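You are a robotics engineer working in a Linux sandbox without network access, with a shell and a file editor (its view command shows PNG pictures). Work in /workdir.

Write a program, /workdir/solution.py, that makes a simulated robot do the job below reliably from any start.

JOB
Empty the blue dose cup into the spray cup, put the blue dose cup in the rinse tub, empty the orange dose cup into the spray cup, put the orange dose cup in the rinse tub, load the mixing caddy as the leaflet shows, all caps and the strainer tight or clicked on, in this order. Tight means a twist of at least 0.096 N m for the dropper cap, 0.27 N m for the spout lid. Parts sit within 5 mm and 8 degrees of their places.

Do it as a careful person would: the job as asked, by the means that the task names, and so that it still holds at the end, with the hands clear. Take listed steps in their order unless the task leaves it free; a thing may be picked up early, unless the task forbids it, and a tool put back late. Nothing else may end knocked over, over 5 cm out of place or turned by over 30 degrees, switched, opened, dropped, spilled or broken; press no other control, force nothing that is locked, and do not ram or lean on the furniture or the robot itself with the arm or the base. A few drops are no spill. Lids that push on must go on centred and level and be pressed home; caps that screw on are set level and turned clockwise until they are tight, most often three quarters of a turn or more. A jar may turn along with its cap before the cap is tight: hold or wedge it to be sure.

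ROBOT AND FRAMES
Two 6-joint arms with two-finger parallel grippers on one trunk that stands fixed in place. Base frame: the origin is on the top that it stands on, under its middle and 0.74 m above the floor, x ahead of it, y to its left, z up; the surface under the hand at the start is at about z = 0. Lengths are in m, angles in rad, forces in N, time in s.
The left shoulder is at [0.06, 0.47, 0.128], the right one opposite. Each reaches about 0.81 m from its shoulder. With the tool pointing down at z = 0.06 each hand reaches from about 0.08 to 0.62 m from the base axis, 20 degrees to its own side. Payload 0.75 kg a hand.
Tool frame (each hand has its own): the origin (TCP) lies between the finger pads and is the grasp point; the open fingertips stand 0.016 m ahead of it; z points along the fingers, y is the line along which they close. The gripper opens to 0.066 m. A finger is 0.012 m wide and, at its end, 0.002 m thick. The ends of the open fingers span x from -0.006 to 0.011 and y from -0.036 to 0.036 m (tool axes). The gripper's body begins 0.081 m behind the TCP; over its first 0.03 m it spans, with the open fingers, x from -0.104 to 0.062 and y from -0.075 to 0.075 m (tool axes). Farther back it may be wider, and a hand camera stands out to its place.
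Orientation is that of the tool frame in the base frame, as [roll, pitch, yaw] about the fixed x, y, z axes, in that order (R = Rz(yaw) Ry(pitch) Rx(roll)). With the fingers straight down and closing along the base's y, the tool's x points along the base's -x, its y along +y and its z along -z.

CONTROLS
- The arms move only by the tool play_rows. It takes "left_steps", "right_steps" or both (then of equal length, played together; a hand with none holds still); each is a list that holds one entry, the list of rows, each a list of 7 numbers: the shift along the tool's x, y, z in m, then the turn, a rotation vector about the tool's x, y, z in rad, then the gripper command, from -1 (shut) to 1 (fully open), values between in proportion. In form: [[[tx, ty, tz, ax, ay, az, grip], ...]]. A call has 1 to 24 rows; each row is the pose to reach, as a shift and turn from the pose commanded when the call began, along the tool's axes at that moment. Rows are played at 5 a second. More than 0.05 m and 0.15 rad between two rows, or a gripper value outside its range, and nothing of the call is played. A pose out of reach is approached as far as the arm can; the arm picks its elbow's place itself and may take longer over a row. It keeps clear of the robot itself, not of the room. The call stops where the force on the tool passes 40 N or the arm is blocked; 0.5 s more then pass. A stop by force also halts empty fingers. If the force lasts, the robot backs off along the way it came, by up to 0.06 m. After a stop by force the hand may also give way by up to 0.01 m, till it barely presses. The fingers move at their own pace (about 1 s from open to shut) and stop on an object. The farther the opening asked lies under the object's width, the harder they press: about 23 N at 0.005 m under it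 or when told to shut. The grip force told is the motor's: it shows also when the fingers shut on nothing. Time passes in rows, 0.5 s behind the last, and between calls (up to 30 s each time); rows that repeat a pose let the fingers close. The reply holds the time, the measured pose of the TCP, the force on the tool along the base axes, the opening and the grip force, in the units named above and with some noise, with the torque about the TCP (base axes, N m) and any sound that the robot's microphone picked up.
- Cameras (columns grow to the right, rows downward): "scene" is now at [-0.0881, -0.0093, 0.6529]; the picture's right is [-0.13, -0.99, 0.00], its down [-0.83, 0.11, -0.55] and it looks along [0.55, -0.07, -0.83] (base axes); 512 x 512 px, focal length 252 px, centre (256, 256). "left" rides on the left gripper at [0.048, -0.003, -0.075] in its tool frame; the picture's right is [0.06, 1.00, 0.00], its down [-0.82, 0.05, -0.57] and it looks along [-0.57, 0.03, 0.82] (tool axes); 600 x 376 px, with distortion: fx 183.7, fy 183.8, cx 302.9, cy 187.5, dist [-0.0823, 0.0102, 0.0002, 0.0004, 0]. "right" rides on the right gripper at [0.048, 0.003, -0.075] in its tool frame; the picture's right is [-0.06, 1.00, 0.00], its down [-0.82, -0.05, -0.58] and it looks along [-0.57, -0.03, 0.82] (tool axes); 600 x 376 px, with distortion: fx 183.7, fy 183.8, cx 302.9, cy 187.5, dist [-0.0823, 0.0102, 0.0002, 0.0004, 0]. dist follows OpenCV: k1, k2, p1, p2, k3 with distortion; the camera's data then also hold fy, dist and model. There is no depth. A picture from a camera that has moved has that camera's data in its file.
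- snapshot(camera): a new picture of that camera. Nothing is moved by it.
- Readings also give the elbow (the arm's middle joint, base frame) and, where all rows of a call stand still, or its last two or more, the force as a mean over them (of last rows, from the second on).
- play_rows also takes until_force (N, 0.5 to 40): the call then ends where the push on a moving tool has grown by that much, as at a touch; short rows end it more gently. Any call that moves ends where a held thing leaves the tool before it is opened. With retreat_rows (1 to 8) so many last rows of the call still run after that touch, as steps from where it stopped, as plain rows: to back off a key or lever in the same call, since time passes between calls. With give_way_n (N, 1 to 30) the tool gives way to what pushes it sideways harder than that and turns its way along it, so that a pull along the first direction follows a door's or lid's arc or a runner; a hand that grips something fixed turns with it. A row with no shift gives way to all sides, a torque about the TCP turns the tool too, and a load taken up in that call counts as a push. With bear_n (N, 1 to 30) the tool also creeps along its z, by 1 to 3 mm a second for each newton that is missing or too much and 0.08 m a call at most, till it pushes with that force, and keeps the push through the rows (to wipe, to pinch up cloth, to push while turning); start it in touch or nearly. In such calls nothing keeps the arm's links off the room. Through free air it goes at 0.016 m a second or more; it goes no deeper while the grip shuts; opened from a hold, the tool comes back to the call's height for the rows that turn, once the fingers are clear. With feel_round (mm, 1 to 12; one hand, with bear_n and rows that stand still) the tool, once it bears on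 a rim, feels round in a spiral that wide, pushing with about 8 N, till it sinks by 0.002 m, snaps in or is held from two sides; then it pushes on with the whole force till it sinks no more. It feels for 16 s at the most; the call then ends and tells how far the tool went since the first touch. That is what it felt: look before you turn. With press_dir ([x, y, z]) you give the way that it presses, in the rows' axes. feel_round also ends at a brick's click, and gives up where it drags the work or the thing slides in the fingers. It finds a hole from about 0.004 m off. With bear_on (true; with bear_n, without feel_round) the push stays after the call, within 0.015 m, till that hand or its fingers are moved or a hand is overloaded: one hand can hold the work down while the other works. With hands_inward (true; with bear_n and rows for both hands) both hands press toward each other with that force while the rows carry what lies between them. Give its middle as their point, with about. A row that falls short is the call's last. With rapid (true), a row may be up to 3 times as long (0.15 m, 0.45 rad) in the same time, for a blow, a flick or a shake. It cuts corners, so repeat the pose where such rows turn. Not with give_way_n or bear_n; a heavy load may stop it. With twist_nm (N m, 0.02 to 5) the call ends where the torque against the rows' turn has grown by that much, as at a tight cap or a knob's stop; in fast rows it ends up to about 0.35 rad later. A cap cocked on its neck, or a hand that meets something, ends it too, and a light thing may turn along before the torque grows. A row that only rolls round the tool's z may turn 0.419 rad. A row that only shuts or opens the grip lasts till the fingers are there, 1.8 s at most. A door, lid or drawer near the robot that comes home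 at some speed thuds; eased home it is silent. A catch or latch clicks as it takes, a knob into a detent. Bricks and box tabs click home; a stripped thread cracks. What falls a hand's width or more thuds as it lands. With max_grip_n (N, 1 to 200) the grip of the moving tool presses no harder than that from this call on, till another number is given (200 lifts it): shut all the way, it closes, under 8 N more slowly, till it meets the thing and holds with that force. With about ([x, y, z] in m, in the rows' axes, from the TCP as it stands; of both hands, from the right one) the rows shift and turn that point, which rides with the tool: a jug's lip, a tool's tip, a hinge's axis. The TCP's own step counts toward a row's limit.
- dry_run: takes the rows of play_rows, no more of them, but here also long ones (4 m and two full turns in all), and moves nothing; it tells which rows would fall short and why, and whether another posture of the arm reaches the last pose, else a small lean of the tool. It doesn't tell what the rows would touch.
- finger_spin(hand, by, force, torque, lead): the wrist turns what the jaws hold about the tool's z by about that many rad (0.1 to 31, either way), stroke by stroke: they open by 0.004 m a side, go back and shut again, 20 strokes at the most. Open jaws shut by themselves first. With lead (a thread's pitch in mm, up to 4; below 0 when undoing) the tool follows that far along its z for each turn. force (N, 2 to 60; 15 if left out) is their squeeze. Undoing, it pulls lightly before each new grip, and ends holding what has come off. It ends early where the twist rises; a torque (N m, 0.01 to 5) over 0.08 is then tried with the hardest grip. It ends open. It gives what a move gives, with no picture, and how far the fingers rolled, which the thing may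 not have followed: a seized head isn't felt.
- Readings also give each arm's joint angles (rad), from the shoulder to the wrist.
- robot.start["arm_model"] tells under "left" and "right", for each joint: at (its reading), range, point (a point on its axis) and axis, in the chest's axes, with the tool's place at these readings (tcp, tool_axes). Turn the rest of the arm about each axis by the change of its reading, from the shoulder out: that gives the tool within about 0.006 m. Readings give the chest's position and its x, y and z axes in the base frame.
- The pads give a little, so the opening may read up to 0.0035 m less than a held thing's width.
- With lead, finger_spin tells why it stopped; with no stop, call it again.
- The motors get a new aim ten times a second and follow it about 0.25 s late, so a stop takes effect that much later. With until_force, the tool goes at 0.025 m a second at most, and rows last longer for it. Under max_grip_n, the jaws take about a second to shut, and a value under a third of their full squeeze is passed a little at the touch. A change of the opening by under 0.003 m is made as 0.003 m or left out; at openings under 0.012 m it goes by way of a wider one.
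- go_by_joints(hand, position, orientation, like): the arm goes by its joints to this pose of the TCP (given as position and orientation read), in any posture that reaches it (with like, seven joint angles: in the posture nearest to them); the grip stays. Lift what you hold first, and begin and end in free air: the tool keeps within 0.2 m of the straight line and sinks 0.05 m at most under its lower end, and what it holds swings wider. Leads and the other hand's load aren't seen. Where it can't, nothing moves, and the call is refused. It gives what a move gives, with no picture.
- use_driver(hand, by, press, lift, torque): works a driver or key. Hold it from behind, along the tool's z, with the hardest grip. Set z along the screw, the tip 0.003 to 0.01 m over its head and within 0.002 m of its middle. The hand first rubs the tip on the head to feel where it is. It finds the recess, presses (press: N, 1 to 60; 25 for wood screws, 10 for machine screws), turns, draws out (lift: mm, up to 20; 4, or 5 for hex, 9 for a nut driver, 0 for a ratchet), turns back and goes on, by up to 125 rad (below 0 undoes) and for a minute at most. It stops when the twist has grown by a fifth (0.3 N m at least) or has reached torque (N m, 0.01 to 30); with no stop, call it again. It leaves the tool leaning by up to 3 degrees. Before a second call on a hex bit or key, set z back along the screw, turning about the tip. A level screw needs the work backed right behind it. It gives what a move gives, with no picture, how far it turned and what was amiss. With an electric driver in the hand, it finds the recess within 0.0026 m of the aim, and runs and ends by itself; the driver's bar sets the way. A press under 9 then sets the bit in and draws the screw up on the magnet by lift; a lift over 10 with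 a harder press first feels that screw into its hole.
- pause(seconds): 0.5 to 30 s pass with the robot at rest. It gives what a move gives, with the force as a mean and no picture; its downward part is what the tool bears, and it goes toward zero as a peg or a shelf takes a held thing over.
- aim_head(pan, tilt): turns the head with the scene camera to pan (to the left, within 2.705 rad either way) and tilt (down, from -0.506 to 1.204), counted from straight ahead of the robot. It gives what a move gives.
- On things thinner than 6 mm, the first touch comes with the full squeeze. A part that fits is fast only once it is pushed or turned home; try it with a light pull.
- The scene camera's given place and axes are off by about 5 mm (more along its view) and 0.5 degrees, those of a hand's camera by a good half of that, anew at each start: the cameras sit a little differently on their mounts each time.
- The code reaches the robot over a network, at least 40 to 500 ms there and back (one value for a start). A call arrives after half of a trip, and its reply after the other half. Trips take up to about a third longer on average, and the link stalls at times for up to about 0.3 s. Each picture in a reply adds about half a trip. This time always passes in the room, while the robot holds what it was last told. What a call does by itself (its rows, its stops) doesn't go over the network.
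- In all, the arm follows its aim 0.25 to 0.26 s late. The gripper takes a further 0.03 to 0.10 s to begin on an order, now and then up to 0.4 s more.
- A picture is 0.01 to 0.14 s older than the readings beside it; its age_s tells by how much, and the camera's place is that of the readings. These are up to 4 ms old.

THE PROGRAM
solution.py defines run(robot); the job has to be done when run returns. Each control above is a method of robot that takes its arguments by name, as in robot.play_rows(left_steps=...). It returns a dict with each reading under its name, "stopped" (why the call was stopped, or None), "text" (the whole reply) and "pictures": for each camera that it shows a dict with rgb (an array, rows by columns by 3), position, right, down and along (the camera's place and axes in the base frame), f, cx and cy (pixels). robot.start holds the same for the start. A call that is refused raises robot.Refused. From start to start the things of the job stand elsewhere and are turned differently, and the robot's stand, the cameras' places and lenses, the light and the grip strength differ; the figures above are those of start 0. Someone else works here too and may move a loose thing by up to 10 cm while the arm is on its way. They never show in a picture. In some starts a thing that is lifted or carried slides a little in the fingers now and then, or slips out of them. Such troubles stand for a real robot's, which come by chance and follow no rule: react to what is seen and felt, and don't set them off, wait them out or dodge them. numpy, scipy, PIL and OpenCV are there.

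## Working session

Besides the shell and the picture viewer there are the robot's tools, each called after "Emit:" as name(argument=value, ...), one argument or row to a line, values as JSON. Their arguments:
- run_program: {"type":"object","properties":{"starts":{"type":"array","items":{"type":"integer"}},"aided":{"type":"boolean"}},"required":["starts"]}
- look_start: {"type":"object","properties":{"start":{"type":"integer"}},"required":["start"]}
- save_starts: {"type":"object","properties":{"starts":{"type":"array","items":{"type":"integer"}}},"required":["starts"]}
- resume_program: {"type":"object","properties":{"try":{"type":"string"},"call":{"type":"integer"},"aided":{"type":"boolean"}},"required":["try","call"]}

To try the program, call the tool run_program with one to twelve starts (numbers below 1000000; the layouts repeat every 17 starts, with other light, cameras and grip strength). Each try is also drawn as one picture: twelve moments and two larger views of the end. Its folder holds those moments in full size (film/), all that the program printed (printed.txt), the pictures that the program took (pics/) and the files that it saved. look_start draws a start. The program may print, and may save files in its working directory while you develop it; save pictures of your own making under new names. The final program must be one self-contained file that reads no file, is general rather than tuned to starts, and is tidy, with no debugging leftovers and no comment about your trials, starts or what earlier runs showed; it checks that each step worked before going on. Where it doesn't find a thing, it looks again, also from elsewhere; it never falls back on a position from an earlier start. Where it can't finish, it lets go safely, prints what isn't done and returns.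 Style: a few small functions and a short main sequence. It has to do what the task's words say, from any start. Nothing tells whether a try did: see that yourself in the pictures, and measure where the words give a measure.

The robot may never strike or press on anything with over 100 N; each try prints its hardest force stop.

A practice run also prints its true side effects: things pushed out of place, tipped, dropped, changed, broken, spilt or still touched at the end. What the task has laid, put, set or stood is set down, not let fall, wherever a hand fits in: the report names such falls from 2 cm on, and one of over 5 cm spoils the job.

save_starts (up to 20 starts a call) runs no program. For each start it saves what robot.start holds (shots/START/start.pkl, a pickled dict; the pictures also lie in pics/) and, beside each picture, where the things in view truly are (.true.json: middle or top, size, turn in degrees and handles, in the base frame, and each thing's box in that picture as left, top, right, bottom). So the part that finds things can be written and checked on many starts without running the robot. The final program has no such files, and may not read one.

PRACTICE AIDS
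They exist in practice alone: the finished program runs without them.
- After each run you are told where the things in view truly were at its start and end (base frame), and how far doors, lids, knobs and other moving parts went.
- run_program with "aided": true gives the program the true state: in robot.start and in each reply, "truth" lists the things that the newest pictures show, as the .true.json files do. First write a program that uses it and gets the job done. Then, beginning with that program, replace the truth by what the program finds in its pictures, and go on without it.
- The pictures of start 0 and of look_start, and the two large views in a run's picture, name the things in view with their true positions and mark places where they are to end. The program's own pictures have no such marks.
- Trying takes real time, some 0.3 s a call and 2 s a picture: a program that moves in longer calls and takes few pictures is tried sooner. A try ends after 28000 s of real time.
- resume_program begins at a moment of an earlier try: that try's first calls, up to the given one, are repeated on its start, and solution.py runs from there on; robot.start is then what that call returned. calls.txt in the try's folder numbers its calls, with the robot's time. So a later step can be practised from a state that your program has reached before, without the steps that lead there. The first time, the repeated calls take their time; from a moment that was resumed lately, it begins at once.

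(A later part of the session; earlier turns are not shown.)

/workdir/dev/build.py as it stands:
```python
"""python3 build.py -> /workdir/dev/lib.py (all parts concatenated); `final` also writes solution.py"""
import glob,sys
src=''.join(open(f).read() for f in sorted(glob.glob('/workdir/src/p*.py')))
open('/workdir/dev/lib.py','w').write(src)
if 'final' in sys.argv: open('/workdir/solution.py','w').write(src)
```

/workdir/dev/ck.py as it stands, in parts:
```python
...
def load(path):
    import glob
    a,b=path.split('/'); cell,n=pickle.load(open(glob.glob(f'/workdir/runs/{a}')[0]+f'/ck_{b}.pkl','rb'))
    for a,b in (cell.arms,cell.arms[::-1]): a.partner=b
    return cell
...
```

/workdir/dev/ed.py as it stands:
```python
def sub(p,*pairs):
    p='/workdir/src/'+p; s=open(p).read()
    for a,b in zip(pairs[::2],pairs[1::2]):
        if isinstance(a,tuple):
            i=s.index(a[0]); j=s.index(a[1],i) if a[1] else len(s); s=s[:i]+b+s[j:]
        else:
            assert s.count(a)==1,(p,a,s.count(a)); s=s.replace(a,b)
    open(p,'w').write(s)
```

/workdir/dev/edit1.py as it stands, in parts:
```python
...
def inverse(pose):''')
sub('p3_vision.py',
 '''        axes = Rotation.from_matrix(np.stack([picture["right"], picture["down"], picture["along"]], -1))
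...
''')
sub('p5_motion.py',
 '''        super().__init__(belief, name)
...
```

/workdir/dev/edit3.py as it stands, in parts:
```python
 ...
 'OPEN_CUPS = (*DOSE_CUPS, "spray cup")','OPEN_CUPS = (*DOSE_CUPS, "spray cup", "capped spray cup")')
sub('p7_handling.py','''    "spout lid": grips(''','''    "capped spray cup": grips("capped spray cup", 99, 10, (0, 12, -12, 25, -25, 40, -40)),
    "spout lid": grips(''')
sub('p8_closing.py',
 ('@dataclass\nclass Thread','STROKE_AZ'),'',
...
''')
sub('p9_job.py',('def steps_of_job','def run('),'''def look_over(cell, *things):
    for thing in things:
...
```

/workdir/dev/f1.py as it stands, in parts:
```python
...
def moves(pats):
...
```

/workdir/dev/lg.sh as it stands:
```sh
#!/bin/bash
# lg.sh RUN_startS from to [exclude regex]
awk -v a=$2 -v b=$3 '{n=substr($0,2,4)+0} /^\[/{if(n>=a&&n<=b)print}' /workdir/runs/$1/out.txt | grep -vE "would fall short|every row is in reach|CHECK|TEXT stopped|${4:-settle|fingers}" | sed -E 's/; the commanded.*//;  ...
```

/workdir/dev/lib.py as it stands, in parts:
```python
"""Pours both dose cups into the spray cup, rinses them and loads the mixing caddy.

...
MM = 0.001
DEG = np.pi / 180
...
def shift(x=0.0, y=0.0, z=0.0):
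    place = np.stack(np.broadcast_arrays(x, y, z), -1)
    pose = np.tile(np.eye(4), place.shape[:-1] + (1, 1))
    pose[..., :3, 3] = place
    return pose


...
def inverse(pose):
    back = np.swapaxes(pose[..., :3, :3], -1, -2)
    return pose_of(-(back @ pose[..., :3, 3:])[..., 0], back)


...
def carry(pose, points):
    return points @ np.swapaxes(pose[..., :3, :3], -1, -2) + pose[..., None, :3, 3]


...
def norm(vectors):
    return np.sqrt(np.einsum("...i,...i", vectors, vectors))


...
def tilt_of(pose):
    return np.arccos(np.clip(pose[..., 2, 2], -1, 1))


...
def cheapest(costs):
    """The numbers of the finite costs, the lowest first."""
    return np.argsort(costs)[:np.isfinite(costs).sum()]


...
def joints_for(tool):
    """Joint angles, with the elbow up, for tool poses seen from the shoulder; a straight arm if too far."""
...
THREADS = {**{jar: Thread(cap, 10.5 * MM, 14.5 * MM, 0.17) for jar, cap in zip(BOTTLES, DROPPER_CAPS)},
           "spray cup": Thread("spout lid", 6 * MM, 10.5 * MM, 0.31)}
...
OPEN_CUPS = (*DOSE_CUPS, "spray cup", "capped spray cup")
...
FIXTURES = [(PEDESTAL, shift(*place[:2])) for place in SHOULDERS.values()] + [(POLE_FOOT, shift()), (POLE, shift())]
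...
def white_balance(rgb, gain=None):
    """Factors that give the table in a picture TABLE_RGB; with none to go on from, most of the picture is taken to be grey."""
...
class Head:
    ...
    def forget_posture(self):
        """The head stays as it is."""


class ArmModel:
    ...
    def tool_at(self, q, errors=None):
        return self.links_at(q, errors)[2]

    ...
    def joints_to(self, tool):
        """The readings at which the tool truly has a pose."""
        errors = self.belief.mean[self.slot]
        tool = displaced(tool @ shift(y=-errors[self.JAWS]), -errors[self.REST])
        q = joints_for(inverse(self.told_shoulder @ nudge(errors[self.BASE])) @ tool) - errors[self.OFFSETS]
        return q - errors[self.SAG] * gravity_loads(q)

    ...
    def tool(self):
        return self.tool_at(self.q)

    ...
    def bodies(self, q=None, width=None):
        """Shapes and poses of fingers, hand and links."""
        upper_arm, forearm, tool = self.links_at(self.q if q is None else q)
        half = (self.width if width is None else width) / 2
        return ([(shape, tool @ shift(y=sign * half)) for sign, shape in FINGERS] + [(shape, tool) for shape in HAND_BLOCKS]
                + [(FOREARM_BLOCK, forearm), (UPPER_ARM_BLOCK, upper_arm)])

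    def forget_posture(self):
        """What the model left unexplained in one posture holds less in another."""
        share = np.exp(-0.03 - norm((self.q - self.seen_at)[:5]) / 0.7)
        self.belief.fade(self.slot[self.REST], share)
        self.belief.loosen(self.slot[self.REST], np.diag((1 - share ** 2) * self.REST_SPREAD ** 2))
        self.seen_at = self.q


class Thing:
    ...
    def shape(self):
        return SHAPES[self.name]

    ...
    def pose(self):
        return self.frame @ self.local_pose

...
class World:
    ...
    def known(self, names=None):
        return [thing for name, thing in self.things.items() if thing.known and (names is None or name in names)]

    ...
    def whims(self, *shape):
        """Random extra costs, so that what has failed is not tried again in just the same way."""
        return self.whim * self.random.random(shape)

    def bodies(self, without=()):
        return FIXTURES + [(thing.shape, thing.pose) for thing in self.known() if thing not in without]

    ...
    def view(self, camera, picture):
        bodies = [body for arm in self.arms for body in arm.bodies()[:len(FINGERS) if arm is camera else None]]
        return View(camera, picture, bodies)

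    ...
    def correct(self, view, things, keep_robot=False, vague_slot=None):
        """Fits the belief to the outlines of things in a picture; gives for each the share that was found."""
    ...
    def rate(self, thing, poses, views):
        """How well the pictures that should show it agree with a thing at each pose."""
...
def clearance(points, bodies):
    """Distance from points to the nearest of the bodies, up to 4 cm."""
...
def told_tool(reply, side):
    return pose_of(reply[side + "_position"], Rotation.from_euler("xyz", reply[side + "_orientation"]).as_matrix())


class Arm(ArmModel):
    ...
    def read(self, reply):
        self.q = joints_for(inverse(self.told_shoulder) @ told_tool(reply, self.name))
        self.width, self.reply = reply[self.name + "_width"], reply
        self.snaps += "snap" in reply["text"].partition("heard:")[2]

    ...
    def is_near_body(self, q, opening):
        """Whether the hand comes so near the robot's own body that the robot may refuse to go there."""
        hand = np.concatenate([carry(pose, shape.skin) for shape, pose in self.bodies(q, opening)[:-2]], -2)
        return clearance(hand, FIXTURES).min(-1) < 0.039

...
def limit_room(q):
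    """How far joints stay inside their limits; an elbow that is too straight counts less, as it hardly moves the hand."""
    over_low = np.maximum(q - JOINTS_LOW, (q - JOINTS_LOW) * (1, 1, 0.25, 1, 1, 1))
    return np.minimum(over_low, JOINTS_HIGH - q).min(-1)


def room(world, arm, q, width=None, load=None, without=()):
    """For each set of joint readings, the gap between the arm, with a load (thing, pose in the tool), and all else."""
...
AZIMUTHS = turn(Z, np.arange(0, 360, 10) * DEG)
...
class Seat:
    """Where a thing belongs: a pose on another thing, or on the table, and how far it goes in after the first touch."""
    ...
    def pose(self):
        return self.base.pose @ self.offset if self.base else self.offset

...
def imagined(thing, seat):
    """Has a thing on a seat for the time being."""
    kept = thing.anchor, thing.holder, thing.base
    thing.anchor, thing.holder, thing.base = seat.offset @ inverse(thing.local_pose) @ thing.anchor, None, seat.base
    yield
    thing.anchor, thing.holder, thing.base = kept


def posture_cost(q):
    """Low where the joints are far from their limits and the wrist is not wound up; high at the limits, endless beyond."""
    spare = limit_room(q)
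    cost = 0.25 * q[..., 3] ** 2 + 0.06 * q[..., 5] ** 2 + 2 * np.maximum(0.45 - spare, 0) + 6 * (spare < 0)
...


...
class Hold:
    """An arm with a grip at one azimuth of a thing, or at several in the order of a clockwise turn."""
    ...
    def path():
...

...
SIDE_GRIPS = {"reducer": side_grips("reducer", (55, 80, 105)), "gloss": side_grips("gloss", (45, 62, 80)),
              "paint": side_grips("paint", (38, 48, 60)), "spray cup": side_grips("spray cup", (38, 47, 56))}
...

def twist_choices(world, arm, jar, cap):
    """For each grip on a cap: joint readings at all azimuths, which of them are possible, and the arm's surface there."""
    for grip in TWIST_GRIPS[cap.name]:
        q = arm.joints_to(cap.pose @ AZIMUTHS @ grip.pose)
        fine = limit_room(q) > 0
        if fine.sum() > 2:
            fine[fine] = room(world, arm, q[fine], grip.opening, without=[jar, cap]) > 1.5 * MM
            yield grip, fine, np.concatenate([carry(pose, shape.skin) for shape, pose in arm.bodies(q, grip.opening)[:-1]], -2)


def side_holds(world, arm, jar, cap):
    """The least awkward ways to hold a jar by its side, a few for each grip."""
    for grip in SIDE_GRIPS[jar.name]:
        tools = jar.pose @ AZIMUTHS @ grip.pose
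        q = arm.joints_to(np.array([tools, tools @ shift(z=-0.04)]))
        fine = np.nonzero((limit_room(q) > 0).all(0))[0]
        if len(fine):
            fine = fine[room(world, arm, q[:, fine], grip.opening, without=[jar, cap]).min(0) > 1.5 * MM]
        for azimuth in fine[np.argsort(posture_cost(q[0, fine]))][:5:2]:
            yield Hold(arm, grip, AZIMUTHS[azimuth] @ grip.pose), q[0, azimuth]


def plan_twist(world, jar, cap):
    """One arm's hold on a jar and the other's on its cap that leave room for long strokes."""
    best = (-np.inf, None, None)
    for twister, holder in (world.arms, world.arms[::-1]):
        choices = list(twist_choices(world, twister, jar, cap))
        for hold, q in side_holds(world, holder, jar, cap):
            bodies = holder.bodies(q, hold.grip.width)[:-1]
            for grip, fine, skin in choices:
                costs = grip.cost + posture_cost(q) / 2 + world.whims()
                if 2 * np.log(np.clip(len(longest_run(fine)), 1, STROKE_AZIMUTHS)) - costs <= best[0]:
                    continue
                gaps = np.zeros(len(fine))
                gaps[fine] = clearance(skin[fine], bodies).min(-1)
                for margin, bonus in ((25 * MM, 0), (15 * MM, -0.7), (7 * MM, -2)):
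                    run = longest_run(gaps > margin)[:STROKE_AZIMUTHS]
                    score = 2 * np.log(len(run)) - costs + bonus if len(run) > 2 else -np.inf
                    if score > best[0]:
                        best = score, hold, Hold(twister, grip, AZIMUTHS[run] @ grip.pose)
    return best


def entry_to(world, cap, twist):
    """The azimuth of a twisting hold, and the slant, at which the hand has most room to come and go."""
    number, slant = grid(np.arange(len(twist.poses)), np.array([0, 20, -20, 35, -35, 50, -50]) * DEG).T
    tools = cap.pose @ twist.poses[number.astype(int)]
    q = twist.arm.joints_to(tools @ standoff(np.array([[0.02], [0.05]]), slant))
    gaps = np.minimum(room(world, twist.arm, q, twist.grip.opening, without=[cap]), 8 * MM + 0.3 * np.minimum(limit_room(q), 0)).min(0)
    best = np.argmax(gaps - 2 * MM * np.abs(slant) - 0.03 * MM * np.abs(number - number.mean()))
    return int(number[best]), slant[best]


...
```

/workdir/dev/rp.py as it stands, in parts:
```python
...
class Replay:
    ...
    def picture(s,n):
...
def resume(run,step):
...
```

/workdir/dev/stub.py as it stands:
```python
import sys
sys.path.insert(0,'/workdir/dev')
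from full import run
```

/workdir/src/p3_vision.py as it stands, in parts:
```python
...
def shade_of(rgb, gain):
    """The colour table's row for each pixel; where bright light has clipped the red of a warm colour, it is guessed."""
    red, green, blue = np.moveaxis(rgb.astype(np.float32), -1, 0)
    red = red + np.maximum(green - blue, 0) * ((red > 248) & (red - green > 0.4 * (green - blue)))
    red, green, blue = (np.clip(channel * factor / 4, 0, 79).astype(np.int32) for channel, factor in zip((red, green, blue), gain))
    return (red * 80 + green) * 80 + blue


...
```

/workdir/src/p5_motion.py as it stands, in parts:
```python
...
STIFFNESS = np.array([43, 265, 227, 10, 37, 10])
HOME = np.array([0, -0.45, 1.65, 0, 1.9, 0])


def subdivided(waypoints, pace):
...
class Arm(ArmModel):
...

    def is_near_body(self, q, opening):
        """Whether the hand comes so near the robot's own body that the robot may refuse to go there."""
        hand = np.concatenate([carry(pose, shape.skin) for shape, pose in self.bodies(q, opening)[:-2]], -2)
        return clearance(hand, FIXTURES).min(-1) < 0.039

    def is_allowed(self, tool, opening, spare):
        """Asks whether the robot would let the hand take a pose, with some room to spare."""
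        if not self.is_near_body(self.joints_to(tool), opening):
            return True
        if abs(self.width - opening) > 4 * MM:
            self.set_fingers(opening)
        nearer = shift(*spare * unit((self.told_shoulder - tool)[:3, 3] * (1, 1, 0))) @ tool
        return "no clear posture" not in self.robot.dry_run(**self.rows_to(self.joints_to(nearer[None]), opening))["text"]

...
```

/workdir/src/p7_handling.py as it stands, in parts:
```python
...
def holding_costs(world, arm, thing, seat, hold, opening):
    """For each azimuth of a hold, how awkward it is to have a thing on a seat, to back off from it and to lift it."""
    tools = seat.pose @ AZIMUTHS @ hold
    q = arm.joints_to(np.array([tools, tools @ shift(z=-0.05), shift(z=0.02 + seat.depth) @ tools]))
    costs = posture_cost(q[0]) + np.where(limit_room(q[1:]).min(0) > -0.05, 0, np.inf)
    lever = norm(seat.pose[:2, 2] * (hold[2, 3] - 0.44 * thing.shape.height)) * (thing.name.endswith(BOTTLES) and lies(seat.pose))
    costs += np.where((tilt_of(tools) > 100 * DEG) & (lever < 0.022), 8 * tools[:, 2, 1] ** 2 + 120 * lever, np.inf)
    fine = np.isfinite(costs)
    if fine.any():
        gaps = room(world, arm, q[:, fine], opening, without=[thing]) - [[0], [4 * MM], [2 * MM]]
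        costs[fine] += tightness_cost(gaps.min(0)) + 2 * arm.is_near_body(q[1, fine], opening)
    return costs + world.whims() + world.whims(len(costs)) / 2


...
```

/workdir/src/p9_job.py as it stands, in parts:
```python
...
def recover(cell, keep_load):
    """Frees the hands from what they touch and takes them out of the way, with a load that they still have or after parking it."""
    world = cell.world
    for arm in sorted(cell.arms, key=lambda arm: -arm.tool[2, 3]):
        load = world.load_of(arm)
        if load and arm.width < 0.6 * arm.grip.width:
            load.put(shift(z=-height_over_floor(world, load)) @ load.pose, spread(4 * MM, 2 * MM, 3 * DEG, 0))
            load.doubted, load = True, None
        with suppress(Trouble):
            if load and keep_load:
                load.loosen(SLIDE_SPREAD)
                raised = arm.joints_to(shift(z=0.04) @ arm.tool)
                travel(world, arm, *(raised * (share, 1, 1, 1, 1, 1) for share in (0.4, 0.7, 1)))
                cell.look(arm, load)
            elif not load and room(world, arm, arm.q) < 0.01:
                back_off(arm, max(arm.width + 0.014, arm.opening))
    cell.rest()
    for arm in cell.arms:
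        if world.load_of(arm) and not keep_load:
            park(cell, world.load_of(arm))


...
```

```bash
cd /workdir/dev; export OMP_NUM_THREADS=1; cp lib.py /tmp/lib_old.py; python3 - <<'E'
from ed import sub
sub('p8_closing.py','''def twist_choices(''','''def has_room(world, arm, q, grip, *touched):
    """Whether an open hand keeps off all things but some; after failures it may come nearer to them."""
    return room(world, arm, q, grip.opening, without=touched) > (1.5 - world.whim / 2) * MM


def twist_choices(''','''            fine[fine] = room(world, arm, q[fine], grip.opening, without=[jar, cap]) > 1.5 * MM
''','''            fine[fine] = has_room(world, arm, q[fine], grip, jar, cap) & ~arm.is_near_body(q[fine], grip.opening)
''',('def side_holds(','def plan_twist'),'''def side_holds(world, arm, jar, cap):
    """The least awkward ways to hold a jar by its side, a few for each grip, with their joint readings and costs."""
    for grip in SIDE_GRIPS[jar.name]:
        tools = jar.pose @ AZIMUTHS @ grip.pose
        q = arm.joints_to(np.array([tools, tools @ shift(z=-0.045)]))
        fine = np.nonzero((limit_room(q) > 0).all(0))[0]
        if len(fine):
            q = q[:, fine]
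            costs = posture_cost(q[0]) / 2 + 4 * arm.is_near_body(q, grip.opening).any(0) + world.whims()
            for best in cheapest(np.where(has_room(world, arm, q, grip, jar, cap).all(0), costs, np.inf))[:5:2]:
                yield Hold(arm, grip, AZIMUTHS[fine[best]] @ grip.pose), q[0, best], costs[best]


''','''        for hold, q in side_holds(''','''        for hold, q, hold_cost in side_holds(''','''costs = grip.cost + posture_cost(q) / 2 + world.whims()''','''costs = grip.cost + hold_cost + world.whims()''')
E
python3 build.py; grep -n "def cheapest" -A4 lib.py; cat > x12.py <<'E'
from rp import *
import re
src=open('/tmp/lib_old.py').read(); old={**vars(lib)}
exec(src[src.index('def twist_choices'):src.index('def entry_to')],old)
def sh(r): return 'none' if not r[1] else '%.2f %s l%.0f z%.0f | l%.0f n%d'%(r[0],r[1].arm.name,np.arctan2(-r[1].grip.pose[0,2],-r[1].grip.pose[2,2])/DEG,r[1].grip.pose[2,3]*1000,np.arctan2(-r[2].grip.pose[0,2],-r[2].grip.pose[2,2])/DEG,len(r[2].poses))
n=0;t=[0,0]
for d in sorted(glob.glob('/workdir/runs/04[48]_start*')):
    run=os.path.basename(d)
    for step,name in ((7,'reducer'),(9,'gloss'),(11,'paint'),(14,'spray cup')):
        try: cell,R=resume(run,step)
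        except Exception: continue
        w=cell.world; w.whim=0; jar=w[name]; cap=w[THREADS[name].cap]; o=THREADS[name].loose
        with imagined(cap,Seat(jar,shift(z=jar.shape.height-o),o)):
            t0=time.time(); a=old['plan_twist'](w,jar,cap); t1=time.time(); b=lib.plan_twist(w,jar,cap); t[0]+=t1-t0; t[1]+=time.time()-t1
        n+=1
        if sh(a)!=sh(b): print(run,name,sh(a),' => ',sh(b),flush=True)
print(n,t)
E
time timeout 570 python3 x12.py
```

```text
106:def cheapest(costs):
107-    """The numbers of the finite costs, the lowest first."""
108-    return np.argsort(costs)[:np.isfinite(costs).sum()]
109-
110-
044_start51 spray cup 1.38 left l-70 z43 | l-0 n7  =>  1.37 left l-70 z43 | l-0 n7
044_start52 spray cup 1.33 left l-70 z43 | l-0 n7  =>  1.16 left l-70 z43 | l-0 n7
044_start55 spray cup 1.38 left l-70 z43 | l-0 n7  =>  1.10 left l-70 z43 | l-0 n7
044_start56 spray cup 1.55 left l-70 z43 | l-0 n7  =>  1.04 left l-70 z43 | l-0 n6
044_start57 spray cup 1.53 right l-70 z43 | l-0 n7  =>  1.16 left l-70 z43 | l-0 n7
044_start58 spray cup 1.52 left l-70 z43 | l-0 n7  =>  0.98 left l-70 z43 | l-0 n6
044_start59 gloss 3.33 left l-70 z67 | l10 n11  =>  3.22 left l-70 z67 | l10 n11
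044_start59 spray cup 1.30 left l-70 z43 | l-0 n7  =>  1.07 left l-70 z43 | l-0 n7
044_start60 spray cup 1.52 left l-70 z43 | l-0 n7  =>  1.27 left l-70 z43 | l-0 n7
044_start67 reducer 4.19 left l-80 z59 | l-0 n11  =>  4.10 left l-90 z82 | l-0 n11
044_start67 spray cup 1.36 left l-70 z43 | l-0 n7  =>  1.27 left l-70 z43 | l-0 n7
048_start101 spray cup 1.36 left l-70 z43 | l-0 n7  =>  1.27 left l-70 z43 | l-0 n7
048_start102 spray cup 1.38 left l-70 z43 | l-0 n7  =>  -0.42 left l-60 z44 | l-10 n3
048_start103 spray cup 1.34 left l-70 z43 | l-0 n7  =>  1.16 left l-70 z43 | l-0 n7
048_start104 spray cup 1.52 left l-70 z43 | l-0 n7  =>  1.25 right l-70 z43 | l-0 n7
048_start106 spray cup 1.38 left l-70 z43 | l-0 n7  =>  1.11 left l-70 z43 | l-0 n7
048_start93 gloss 3.34 left l-70 z67 | l10 n11  =>  3.23 left l-70 z67 | l10 n11
048_start93 spray cup 1.29 left l-70 z43 | l-0 n7  =>  -0.79 left l-60 z44 | l-10 n3
048_start99 spray cup 1.36 left l-70 z43 | l-0 n7  =>  1.35 left l-70 z43 | l-0 n7
93 [132.13540315628052, 131.73337507247925]
real	4m39.223s
user	4m37.919s
sys	0m1.008s
```

```bash
cd /workdir/dev; export OMP_NUM_THREADS=1; W=170 bash lg.sh 048_start97 727 800 "settle|fingers|INSPECTED|HOLDS|look"; cat > x13.py <<'E'
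from rp import *
def clear(arm,q,o):
    hand=np.concatenate([carry(pose,shape.skin) for shape,pose in arm.bodies(q,o)[:-2]],-2)
    c=np.array([clearance(hand,[f]).min() for f in FIXTURES]); return c.min(),c.argmin()
ok=[];bad=[]
for d in sorted(glob.glob('/workdir/runs/04[348]_start*')):
    run=os.path.basename(d)
    try: cell,R=resume(run,0)
    except Exception: continue
    for n,(name,k,r) in enumerate(R.log):
        if name!='play_rows': continue
        for a in cell.arms:
            if a.name+'_steps' in k:
                a.q=joints_for(inverse(a.told_shoulder)@told_tool(r,a.name)); a.width=r[a.name+'_width']
                if norm(a.tool[:2,3])>.36: continue
                c=clear(a,a.q,a.width)
                (bad if "robot's body" in r['text'] else ok).append((round(c[0]*1000,1),c[1],run,n,a.name,round(tilt_of(a.tool)/DEG)))
print(sorted(ok)[:40]); print(bad)
E
time python3 x13.py | sed 's/np.float64//g; s/np.int64//g'
```

```text
[ 727] STEP 11 screw the black cap on the paint real 1437
[ 727] make_room paint function
[ 727] plan_twist (-inf,None,None)
[ 727] plan_twist (3.472,hold(left,grip(w36,l-70),1),hold(right,grip(w25,l-10),11))
[ 727] plan_twist (3.328,hold(right,grip(w36,l-70),1),hold(left,grip(w25,l10),11))
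[ 727] plan_twist (2.984,hold(left,grip(w36,l-70),1),hold(right,grip(w25,l10),11))
[ 727] plan_twist (3.308,hold(right,grip(w36,l-70),1),hold(left,grip(w25,l-10),11))
[ 727] plan_twist (3.42,hold(left,grip(w36,l-70),1),hold(right,grip(w25,l-10),11))
[ 727] plan_twist (3.286,hold(right,grip(w36,l-70),1),hold(left,grip(w25,l10),11))
[ 727] pick paint hold(right,grip(w19,l-0),1)
[ 727] approach paint hold(right,grip(w19,l-0),1)
[ 739] set_down paint seat(None,[ 0.19 -0.02 0. ])
[ 741] lower paint seat(None,[ 0.19 -0.02 0. ])
[ 744] -> True
[ 744] let_go paint None
[ 749] pick black cap hold(left,grip(w25,l-12),1)
[ 749] approach black cap hold(left,grip(w25,l-12),1)
[ 767] set_down black cap seat(paint,[ 0.189 -0.018 0.088])
[ 775] lower black cap seat(paint,[ 0.19 -0.017 0.088])
[ 783] -> True
[ 783] let_go black cap paint
[ 789] screw_on paint black cap
[ 789] plan_twist (3.371,hold(right,grip(w36,l-70),1),hold(left,grip(w25,l10),11))
[ 789] approach paint hold(right,grip(w36,l-70),1)
[ 791] TEXT right hand out of reach, approached as far as the arm can: row 4 (row 4: the arm would meet the robot's body; short by 0.024 m and 0.0 rad)
[ 791] TROUBLE the right arm was stopped: out of reach
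[ 791] recover keep_load=1
[ 795] TEXT right hand out of reach, approached as far as the arm can: row 3 (row 3: the arm would meet the robot's body; short by 0.007 m and 0.0 rad)
[ 795] REFUSED go_by_joints right it found no way there; nothing moved
[ 797] find paint
[ 797] inspect paint
[((-8.8), (3), '048_start97', 856, 'left', 110), ((3.1), (3), '048_start97', 839, 'right', 111), ((3.7), (3), '048_start97', 838, 'right', 111), ((4.5), (3), '048_start97', 823, 'right', 111), ((4.6), (3), '048_start97', 824, 'right', 110), ((4.8), (3), '048_start97', 793, 'right', 110), ((5.0), (3), '048_start97', 794, 'right', 111), ((5.7), (3), '048_start97', 808, 'right', 110), ((5.8), (3), '048_start97', 809, 'right', 111), ((6.0), (3), '044_start60', 833, 'left', 110), ((6.6), (3), '048_start97', 869, 'right', 110), ((6.7), (3), '048_start97', 870, 'right', 110), ((9.6), (3), '043_start36', 764, 'left', 110), ((10.4), (3), '048_start104', 774, 'left', 110), ((10.8), (3), '048_start97', 855, 'left', 110), ((11.0), (3), '048_start103', 747, 'left', 110), ((11.0), (3), '048_start97', 854, 'left', 110), ((11.3), (3), '043_start46', 677, 'right', 110), ((11.4), (3), '043_start46', 682, 'right', 110), ((11.4), (3), '043_start46', 683, 'right', 110), ((11.5), (3), '048_start101', 752, 'left', 111), ((12.0), (3), '043_start46', 680, 'right', 110), ((12.1), (3), '048_start103', 749, 'left', 110), ((12.2), (3), '043_start46', 762, 'right', 110), ((12.2), (3), '043_start46', 763, 'right', 110), ((12.3), (3), '043_start46', 678, 'right', 110), ((12.7), (3), '043_start46', 679, 'right', 110), ((12.8), (3), '043_start46', 675, 'right', 110), ((12.8), (3), '043_start46', 681, 'right', 110), ((13.5), (3), '044_start57', 906, 'right', 111), ((14.1), (3), '044_start52', 832, 'left', 110), ((14.7), (3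), '044_start52', 925, 'left', 110), ((14.8), (3), '043_start19', 817, 'right', 111), ((14.8), (3), '044_start58', 728, 'left', 110), ((14.8), (3), '044_start60', 919, 'left', 110), ((15.0), (3), '044_start52', 834, 'left', 110), ((15.2), (3), '044_start52', 835, 'left', 110), ((15.6), (3), '048_start106', 793, 'left', 110), ((15.8), (3), '044_start55', 894, 'left', 110), ((16.3), (3), '044_start52', 837, 'left', 110)]
[((4.9), (3), '048_start97', 791, 'right', 110), ((-5.3), (3), '048_start97', 795, 'right', 111), ((6.4), (3), '048_start97', 806, 'right', 110), ((-7.7), (3), '048_start97', 810, 'right', 111), ((5.2), (3), '048_start97', 821, 'right', 110), ((-6.0), (3), '048_start97', 825, 'right', 111), ((4.0), (3), '048_start97', 836, 'right', 110), ((-5.4), (3), '048_start97', 840, 'right', 111), ((10.9), (3), '048_start97', 852, 'left', 110), ((7.5), (3), '048_start97', 867, 'right', 110), ((-6.9), (3), '048_start97', 871, 'right', 111)]
real	0m24.582s
user	0m23.894s
sys	0m0.465s
```

```bash
cd /workdir/dev; export OMP_NUM_THREADS=1; python3 - <<'E'
from ed import sub
sub('p5_motion.py',('    def is_near_body(','    def is_allowed'),'''    def body_gap(self, q, opening):
        """How near the hand comes to the robot's own body."""
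        hand = np.concatenate([carry(pose, shape.skin) for shape, pose in self.bodies(q, opening)[:-2]], -2)
        return clearance(hand, FIXTURES).min(-1)

''','''        if not self.is_near_body(self.joints_to(tool), opening):''','''        if self.body_gap(self.joints_to(tool), opening) > SAFE_BODY_GAP:''',
'''HOME = np.array([0, -0.45, 1.65, 0, 1.9, 0])
''','''HOME = np.array([0, -0.45, 1.65, 0, 1.9, 0])
SAFE_BODY_GAP = 0.039  # a hand that would come nearer to the robot's body may be refused
''')
sub('p7_handling.py','2 * arm.is_near_body(q[1, fine], opening)','2 * (arm.body_gap(q[1, fine], opening) < SAFE_BODY_GAP)')
sub('p8_closing.py','''& ~arm.is_near_body(q[fine], grip.opening)''','''& (arm.body_gap(q[fine], grip.opening) > SAFE_BODY_GAP)''',
'''posture_cost(q[0]) / 2 + 4 * arm.is_near_body(q, grip.opening).any(0) + world.whims()''','''posture_cost(q[0]) / 2 + np.interp(arm.body_gap(q, grip.opening).min(0), (8 * MM, 20 * MM), (2, 0)) + world.whims()''')
E
python3 build.py; python3 - <<'E'
s=open('x12.py').read()
s=s.replace("def sh(r):","def bg(r,jar):\n    if not r[1]: return ''\n    h=r[1]; t=jar.pose@h.poses; return ' gap %s'%(h.arm.body_gap(h.arm.joints_to(np.array([t,t@shift(z=-.05)])),h.grip.opening)*1000).round()\ndef sh(r):")
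s=s.replace("print(run,name,sh(a),' => ',sh(b),flush=True)","print(run,name,sh(a),bg(a,jar),' => ',sh(b),bg(b,jar),flush=True)").replace("((7,'reducer'),(9,'gloss'),(11,'paint'),(14,'spray cup'))","((11,'paint'),(14,'spray cup'))")
open('x12.py','w').write(s)
E
time timeout 570 python3 x12.py
```

```text
044_start52 spray cup 1.33 left l-70 z43 | l-0 n7  gap [26. 14.]  =>  1.41 right l-70 z43 | l-0 n7  gap [21. 20.]
044_start55 spray cup 1.38 left l-70 z43 | l-0 n7  gap [40. 12.]  =>  1.29 left l-70 z43 | l-0 n7  gap [40. 32.]
044_start59 spray cup 1.30 left l-70 z43 | l-0 n7  gap [40. 19.]  =>  1.07 left l-70 z43 | l-0 n7  gap [40. 40.]
044_start60 spray cup 1.52 left l-70 z43 | l-0 n7  gap [40.  9.]  =>  1.40 right l-70 z43 | l-0 n7  gap [40. 23.]
048_start101 spray cup 1.36 left l-70 z43 | l-0 n7  gap [40. 11.]  =>  1.35 left l-70 z43 | l-0 n7  gap [40. 18.]
048_start103 spray cup 1.34 left l-70 z43 | l-0 n7  gap [31. 11.]  =>  1.41 right l-70 z43 | l-0 n7  gap [27. 25.]
048_start104 spray cup 1.52 left l-70 z43 | l-0 n7  gap [40. 11.]  =>  1.49 left l-70 z43 | l-0 n7  gap [40. 18.]
048_start106 spray cup 1.38 left l-70 z43 | l-0 n7  gap [40. 14.]  =>  1.29 left l-70 z43 | l-0 n7  gap [40. 34.]
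048_start93 spray cup 1.29 left l-70 z43 | l-0 n7  gap [40. 19.]  =>  0.73 left l-70 z43 | l-0 n7  gap [40. 19.]
45 [67.14087200164795, 68.58413171768188]
real	2m24.188s
user	2m23.469s
sys	0m0.571s
```

```bash
cd /workdir/dev; export OMP_NUM_THREADS=1; cat > x14.py <<'E'
from rp import *
for d in sorted(glob.glob('/workdir/runs/04[348]_start*')):
    run=os.path.basename(d)
    try: cell,R=resume(run,0)
    except Exception: continue
    f=open(d+'/moves.pkl','rb'); M=[]
    try:
        while 1: M.append(pickle.load(f))
    except EOFError: pass
    out={}
    for name,q0,W,q,le,held in M:
        if held and held[0] in OPEN_CUPS:
            a=cell.arms[name=='right']; T=a.tool_at(np.array([q0,*W])); L=norm(np.diff(T[:,:3,3],axis=0)).sum()
            if L>.06 and tilt_of(T).min()>DEG*100: out.setdefault(held[0],[]).append('%.0f-%.0f-%.0f/%.0f'%(T[0,2,3]*1000,T[:,2,3].max()*1000,T[-1,2,3]*1000,L*1000))
    print(run,out.get('spray cup'),'|',(out.get('blue dose cup') or [0])[0],(out.get('orange dose cup') or [0])[0])
E
python3 x14.py
```

```text
043_start19 ['91-318-122/634'] | 52-174-132/520 60-174-132/422
043_start27 ['100-163-124/239'] | 51-153-139/285 50-163-139/264
043_start30 None | 0 0
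043_start36 ['91-318-124/636'] | 52-206-131/470 61-160-131/405
043_start38 ['94-140-92/416', '93-135-123/181', '102-211-141/358', '143-204-114/344'] | 61-153-132/276 62-159-132/353
043_start39 ['93-149-124/162'] | 54-185-131/588 60-141-131/400
043_start40 ['99-163-123/239'] | 53-169-140/295 54-166-141/316
043_start45 ['94-226-126/576'] | 61-204-132/368 52-141-132/514
043_start46 ['102-156-126/340'] | 55-214-142/451 61-160-141/189
043_start48 ['102-149-125/264'] | 53-182-140/281 61-203-140/340
043_start49 ['99-282-123/457'] | 55-194-142/449 59-197-140/276
043_start50 ['96-264-125/553'] | 52-165-136/197 52-149-137/513
044_start51 ['95-266-126/495'] | 63-163-139/249 51-203-137/509
044_start52 ['97-222-124/387'] | 54-196-142/358 65-161-142/172
044_start54 ['96-236-126/520'] | 56-160-141/528 62-163-139/235
044_start55 ['93-140-92/417', '92-134-125/176'] | 62-160-134/282 61-196-131/411
044_start56 ['92-148-124/162'] | 52-184-131/589 62-162-133/392
044_start57 ['98-163-126/235'] | 53-189-140/339 50-165-140/318
044_start58 ['100-192-124/365'] | 61-169-140/181 53-183-141/326
044_start59 ['91-142-124/151'] | 57-219-135/706 53-168-133/300
044_start60 ['99-193-125/275'] | 53-174-142/339 62-174-142/207
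044_start63 ['98-155-127/344'] | 53-159-141/418 58-158-140/188
044_start64 ['91-135-124/278'] | 63-194-134/310 54-154-133/420
044_start67 ['95-265-125/552'] | 53-168-139/198 52-209-138/476
048_start100 None | 55-225-141/445 61-197-140/275
048_start101 ['93-262-123/552'] | 55-148-138/185 53-208-137/478
048_start102 ['98-265-125/493'] | 60-223-138/433 54-195-138/483
048_start103 ['99-223-125/388'] | 53-196-142/356 60-159-140/171
048_start104 ['93-294-123/510'] | 52-174-132/519 62-206-133/421
048_start105 ['95-235-124/519', '122-292-165/616', '163-300-123/617', '122-293-165/617', '166-302-124/618', '124-164-97/209', '92-141-124/220', '121-292-164/624', '166-302-126/624', '125-295-168/623', '170-271-126/553', '126-129-100/201'] | 54-160-142/528 61-163-141/236
048_start106 ['90-139-91/413', '94-136-126/180'] | 58-153-131/277 59-167-132/388
048_start85 ['95-265-126/500'] | 62-224-139/434 53-184-138/549
048_start93 ['92-135-125/144'] | 56-228-134/704 55-179-134/308
048_start97 None | 50-159-140/418 61-160-141/186
048_start98 ['93-137-125/277'] | 61-175-134/296 51-154-133/426
048_start99 ['99-129-124/269'] | 53-183-141/280 61-203-141/334
```

```bash
cd /workdir/dev; export OMP_NUM_THREADS=1; python3 - <<'E'
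from ed import sub
sub('p9_job.py','''            load.doubted, load = True, None
''','''            load.doubted, load, arm.opening = True, None, arm.grip.opening
''')
E
python3 build.py; cat > x15.py <<'E'
# shares of outlines found under artificial colour casts, on recorded views
from rp import *
import collections
def test(run,step,cast,count=14):
    cell,R=resume(run,step); w=cell.world; S=collections.defaultdict(list)
    tint=lambda rgb:(rgb*np.array(cast)).clip(0,255).astype(np.uint8)
    cams={'scene':w.head,'left':w.arms[0],'right':w.arms[1]}
    for c,cam in cams.items(): cam.gain=white_balance(tint(cv2.imread(f'{R.d}/pics/000_{c}.png')[...,::-1]))
    snaps=[n for n in R.snaps if n<=R.n][-count:]
    for n in snaps:
        cam=cams[R.log[n][1]['camera']]
        for a in w.arms:
            if a.name+'_position' in R.log[n-1][2]: a.read(R.log[n-1][2])
        p=R.picture(n); p['rgb']=tint(p['rgb']); cam.forget_posture(); v=w.view(cam,p)
        for t,s in w.correct(v,w.known()).items():
            if norm(v.eye-t.middle)<.3: S[t.name].append((s,w.rate(t,t.pose[None],[v])[0]))
    return ' '.join('%s:%.0f/%.0f'%(k[:3]+k.split()[-1][:3],*100*np.mean(x,0)) for k,x in sorted(S.items()) if k!='leaflet')
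for run in ('048_start105','043_start49','044_start54'):
    print(run)
    for cast in ((1,1,1),(.93,1,1.25),(1.18,1,.8)): print('  ',cast,test(run,0,cast,24),flush=True)
E
time timeout 570 python3 x15.py
```

```text
048_start105
   (1, 1, 1) blacap:92/65 blucap:97/95 blucup:92/94 botboa:99/44 cadcad:99/85 cupboa:100/43 duscap:92/93 gloglo:86/23 oracap:92/94 oracup:93/87 paipai:80/67 redred:92/22 rintub:66/46 spolid:94/48 sprcup:90/60 strstr:87/56
   (0.93, 1, 1.25) blacap:92/65 blucap:93/76 blucup:92/94 botboa:99/44 cadcad:99/84 cupboa:99/43 duscap:93/93 gloglo:76/9 oracap:92/89 oracup:94/86 paipai:68/32 redred:79/13 rintub:63/46 spolid:93/48 sprcup:82/39 strstr:86/56
   (1.18, 1, 0.8) blacap:91/64 blucap:97/95 blucup:92/94 botboa:99/44 cadcad:99/85 cupboa:99/43 duscap:92/93 gloglo:86/23 oracap:93/94 oracup:94/87 paipai:77/60 redred:91/21 rintub:64/46 spolid:93/48 sprcup:90/57 strstr:87/55
043_start49
   (1, 1, 1) blacap:89/87 blucap:91/91 blucup:87/42 botboa:91/40 cadcad:90/41 cupboa:89/39 duscap:93/82 gloglo:76/18 oracap:93/95 oracup:91/75 paipai:93/34 redred:91/56 rintub:69/54 spolid:90/42 sprcup:88/59 strstr:93/75
   (0.93, 1, 1.25) blacap:89/86 blucap:83/57 blucup:89/42 botboa:91/40 cadcad:90/41 cupboa:90/39 duscap:93/82 gloglo:55/6 oracap:93/89 oracup:91/74 paipai:77/15 redred:76/36 rintub:70/54 spolid:90/42 sprcup:86/38 strstr:93/74
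   (1.18, 1, 0.8) blacap:89/86 blucap:90/91 blucup:89/42 botboa:90/35 cadcad:91/42 cupboa:90/38 duscap:92/81 gloglo:74/18 oracap:91/93 oracup:94/74 paipai:85/64 redred:91/53 rintub:70/54 spolid:90/42 sprcup:88/51 strstr:93/72
044_start54
   (1, 1, 1) blacap:93/78 blucap:92/71 blucup:94/92 botboa:98/31 cadcad:98/51 cupboa:89/47 duscap:95/89 gloglo:83/30 oracap:96/87 oracup:95/91 paipai:86/63 redred:100/0 rintub:84/51 spolid:91/49 sprcup:88/74 strstr:95/91
   (0.93, 1, 1.25) blacap:93/77 blucap:92/71 blucup:94/92 botboa:97/31 cadcad:98/51 cupboa:89/47 duscap:96/89 gloglo:84/26 oracap:96/87 oracup:95/91 paipai:78/51 redred:100/0 rintub:84/51 spolid:91/49 sprcup:88/72 strstr:94/91
   (1.18, 1, 0.8) blacap:93/76 blucap:92/71 blucup:94/92 botboa:97/31 cadcad:98/51 cupboa:89/47 duscap:96/89 gloglo:83/30 oracap:97/81 oracup:95/91 paipai:86/57 redred:100/0 rintub:84/51 spolid:91/49 sprcup:89/70 strstr:94/91
real	0m51.234s
user	0m50.477s
sys	0m0.616s
```

```bash
cd /workdir/dev; export OMP_NUM_THREADS=1; python3 - <<'E'
from ed import sub
sub('p3_vision.py','''where bright light has clipped the red of a warm colour, it is guessed."""''','''where bright light has clipped a warm colour's red or a pale one's blue, it is guessed."""''',
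'''(red - green > 0.4 * (green - blue)))
''','''(red - green > 0.4 * (green - blue)))
    blue = np.maximum(blue, (blue > 248) * green * gain[1] / gain[2])
''')
E
python3 build.py; python3 lint.py; time timeout 570 python3 x15.py
```

```text
unused arg facing eye
long correct 28
466 136 """The colour table's row for each pixel; where bright light has clipped a warm colour's red or a pale one's blue, it is guessed."""
048_start105
   (1, 1, 1) blacap:92/66 blucap:97/95 blucup:93/94 botboa:99/44 cadcad:99/85 cupboa:100/43 duscap:92/93 gloglo:88/23 oracap:92/94 oracup:93/87 paipai:80/67 redred:92/23 rintub:66/46 spolid:94/48 sprcup:90/60 strstr:88/56
   (0.93, 1, 1.25) blacap:91/64 blucap:93/76 blucup:92/94 botboa:99/44 cadcad:99/85 cupboa:100/44 duscap:92/93 gloglo:85/19 oracap:93/89 oracup:94/87 paipai:81/67 redred:91/21 rintub:67/46 spolid:94/48 sprcup:91/60 strstr:86/55
   (1.18, 1, 0.8) blacap:91/64 blucap:97/95 blucup:92/94 botboa:99/44 cadcad:99/85 cupboa:99/43 duscap:92/93 gloglo:86/23 oracap:93/94 oracup:94/87 paipai:77/60 redred:91/21 rintub:64/46 spolid:93/48 sprcup:90/57 strstr:87/55
043_start49
   (1, 1, 1) blacap:89/87 blucap:91/91 blucup:87/42 botboa:92/40 cadcad:90/42 cupboa:89/39 duscap:93/82 gloglo:76/18 oracap:93/95 oracup:91/75 paipai:93/34 redred:91/56 rintub:69/54 spolid:90/42 sprcup:87/59 strstr:93/75
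   (0.93, 1, 1.25) blacap:89/86 blucap:82/65 blucup:88/42 botboa:91/40 cadcad:90/41 cupboa:89/39 duscap:92/82 gloglo:72/18 oracap:93/89 oracup:91/74 paipai:92/33 redred:93/55 rintub:70/54 spolid:90/42 sprcup:88/58 strstr:93/74
   (1.18, 1, 0.8) blacap:89/86 blucap:90/91 blucup:89/42 botboa:90/35 cadcad:91/42 cupboa:90/38 duscap:92/81 gloglo:74/18 oracap:91/93 oracup:94/74 paipai:85/64 redred:91/53 rintub:70/54 spolid:90/42 sprcup:88/51 strstr:93/72
044_start54
   (1, 1, 1) blacap:93/78 blucap:92/71 blucup:94/92 botboa:98/31 cadcad:98/51 cupboa:89/47 duscap:95/89 gloglo:83/30 oracap:96/87 oracup:95/91 paipai:86/63 redred:100/0 rintub:84/51 spolid:91/49 sprcup:88/74 strstr:95/91
   (0.93, 1, 1.25) blacap:93/77 blucap:92/71 blucup:94/92 botboa:97/31 cadcad:98/51 cupboa:89/47 duscap:95/89 gloglo:83/27 oracap:96/87 oracup:95/91 paipai:87/63 redred:100/0 rintub:84/51 spolid:91/49 sprcup:88/74 strstr:94/91
   (1.18, 1, 0.8) blacap:93/76 blucap:92/71 blucup:94/92 botboa:97/31 cadcad:98/51 cupboa:89/47 duscap:96/89 gloglo:83/30 oracap:97/81 oracup:95/91 paipai:86/57 redred:100/0 rintub:84/51 spolid:91/49 sprcup:89/70 strstr:94/91
real	0m56.173s
user	0m55.524s
sys	0m0.592s
```

```bash
cd /workdir/dev; export OMP_NUM_THREADS=1; python3 - <<'E'
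from ed import sub
sub('p3_vision.py','''where bright light has clipped a warm colour's red or a pale one's blue, it is guessed."""''','''a warm colour's red or a pale one's blue is guessed where bright light clips it."""''')
E
python3 build.py; python3 lint.py; cp -r ../src ../bak/src_049; cp lib.py ../bak/lib_049.py; cp stub.py ../solution.py; cat cfg.json
```

```text
unused arg facing eye
long correct 28
{"keep_views":0}
```

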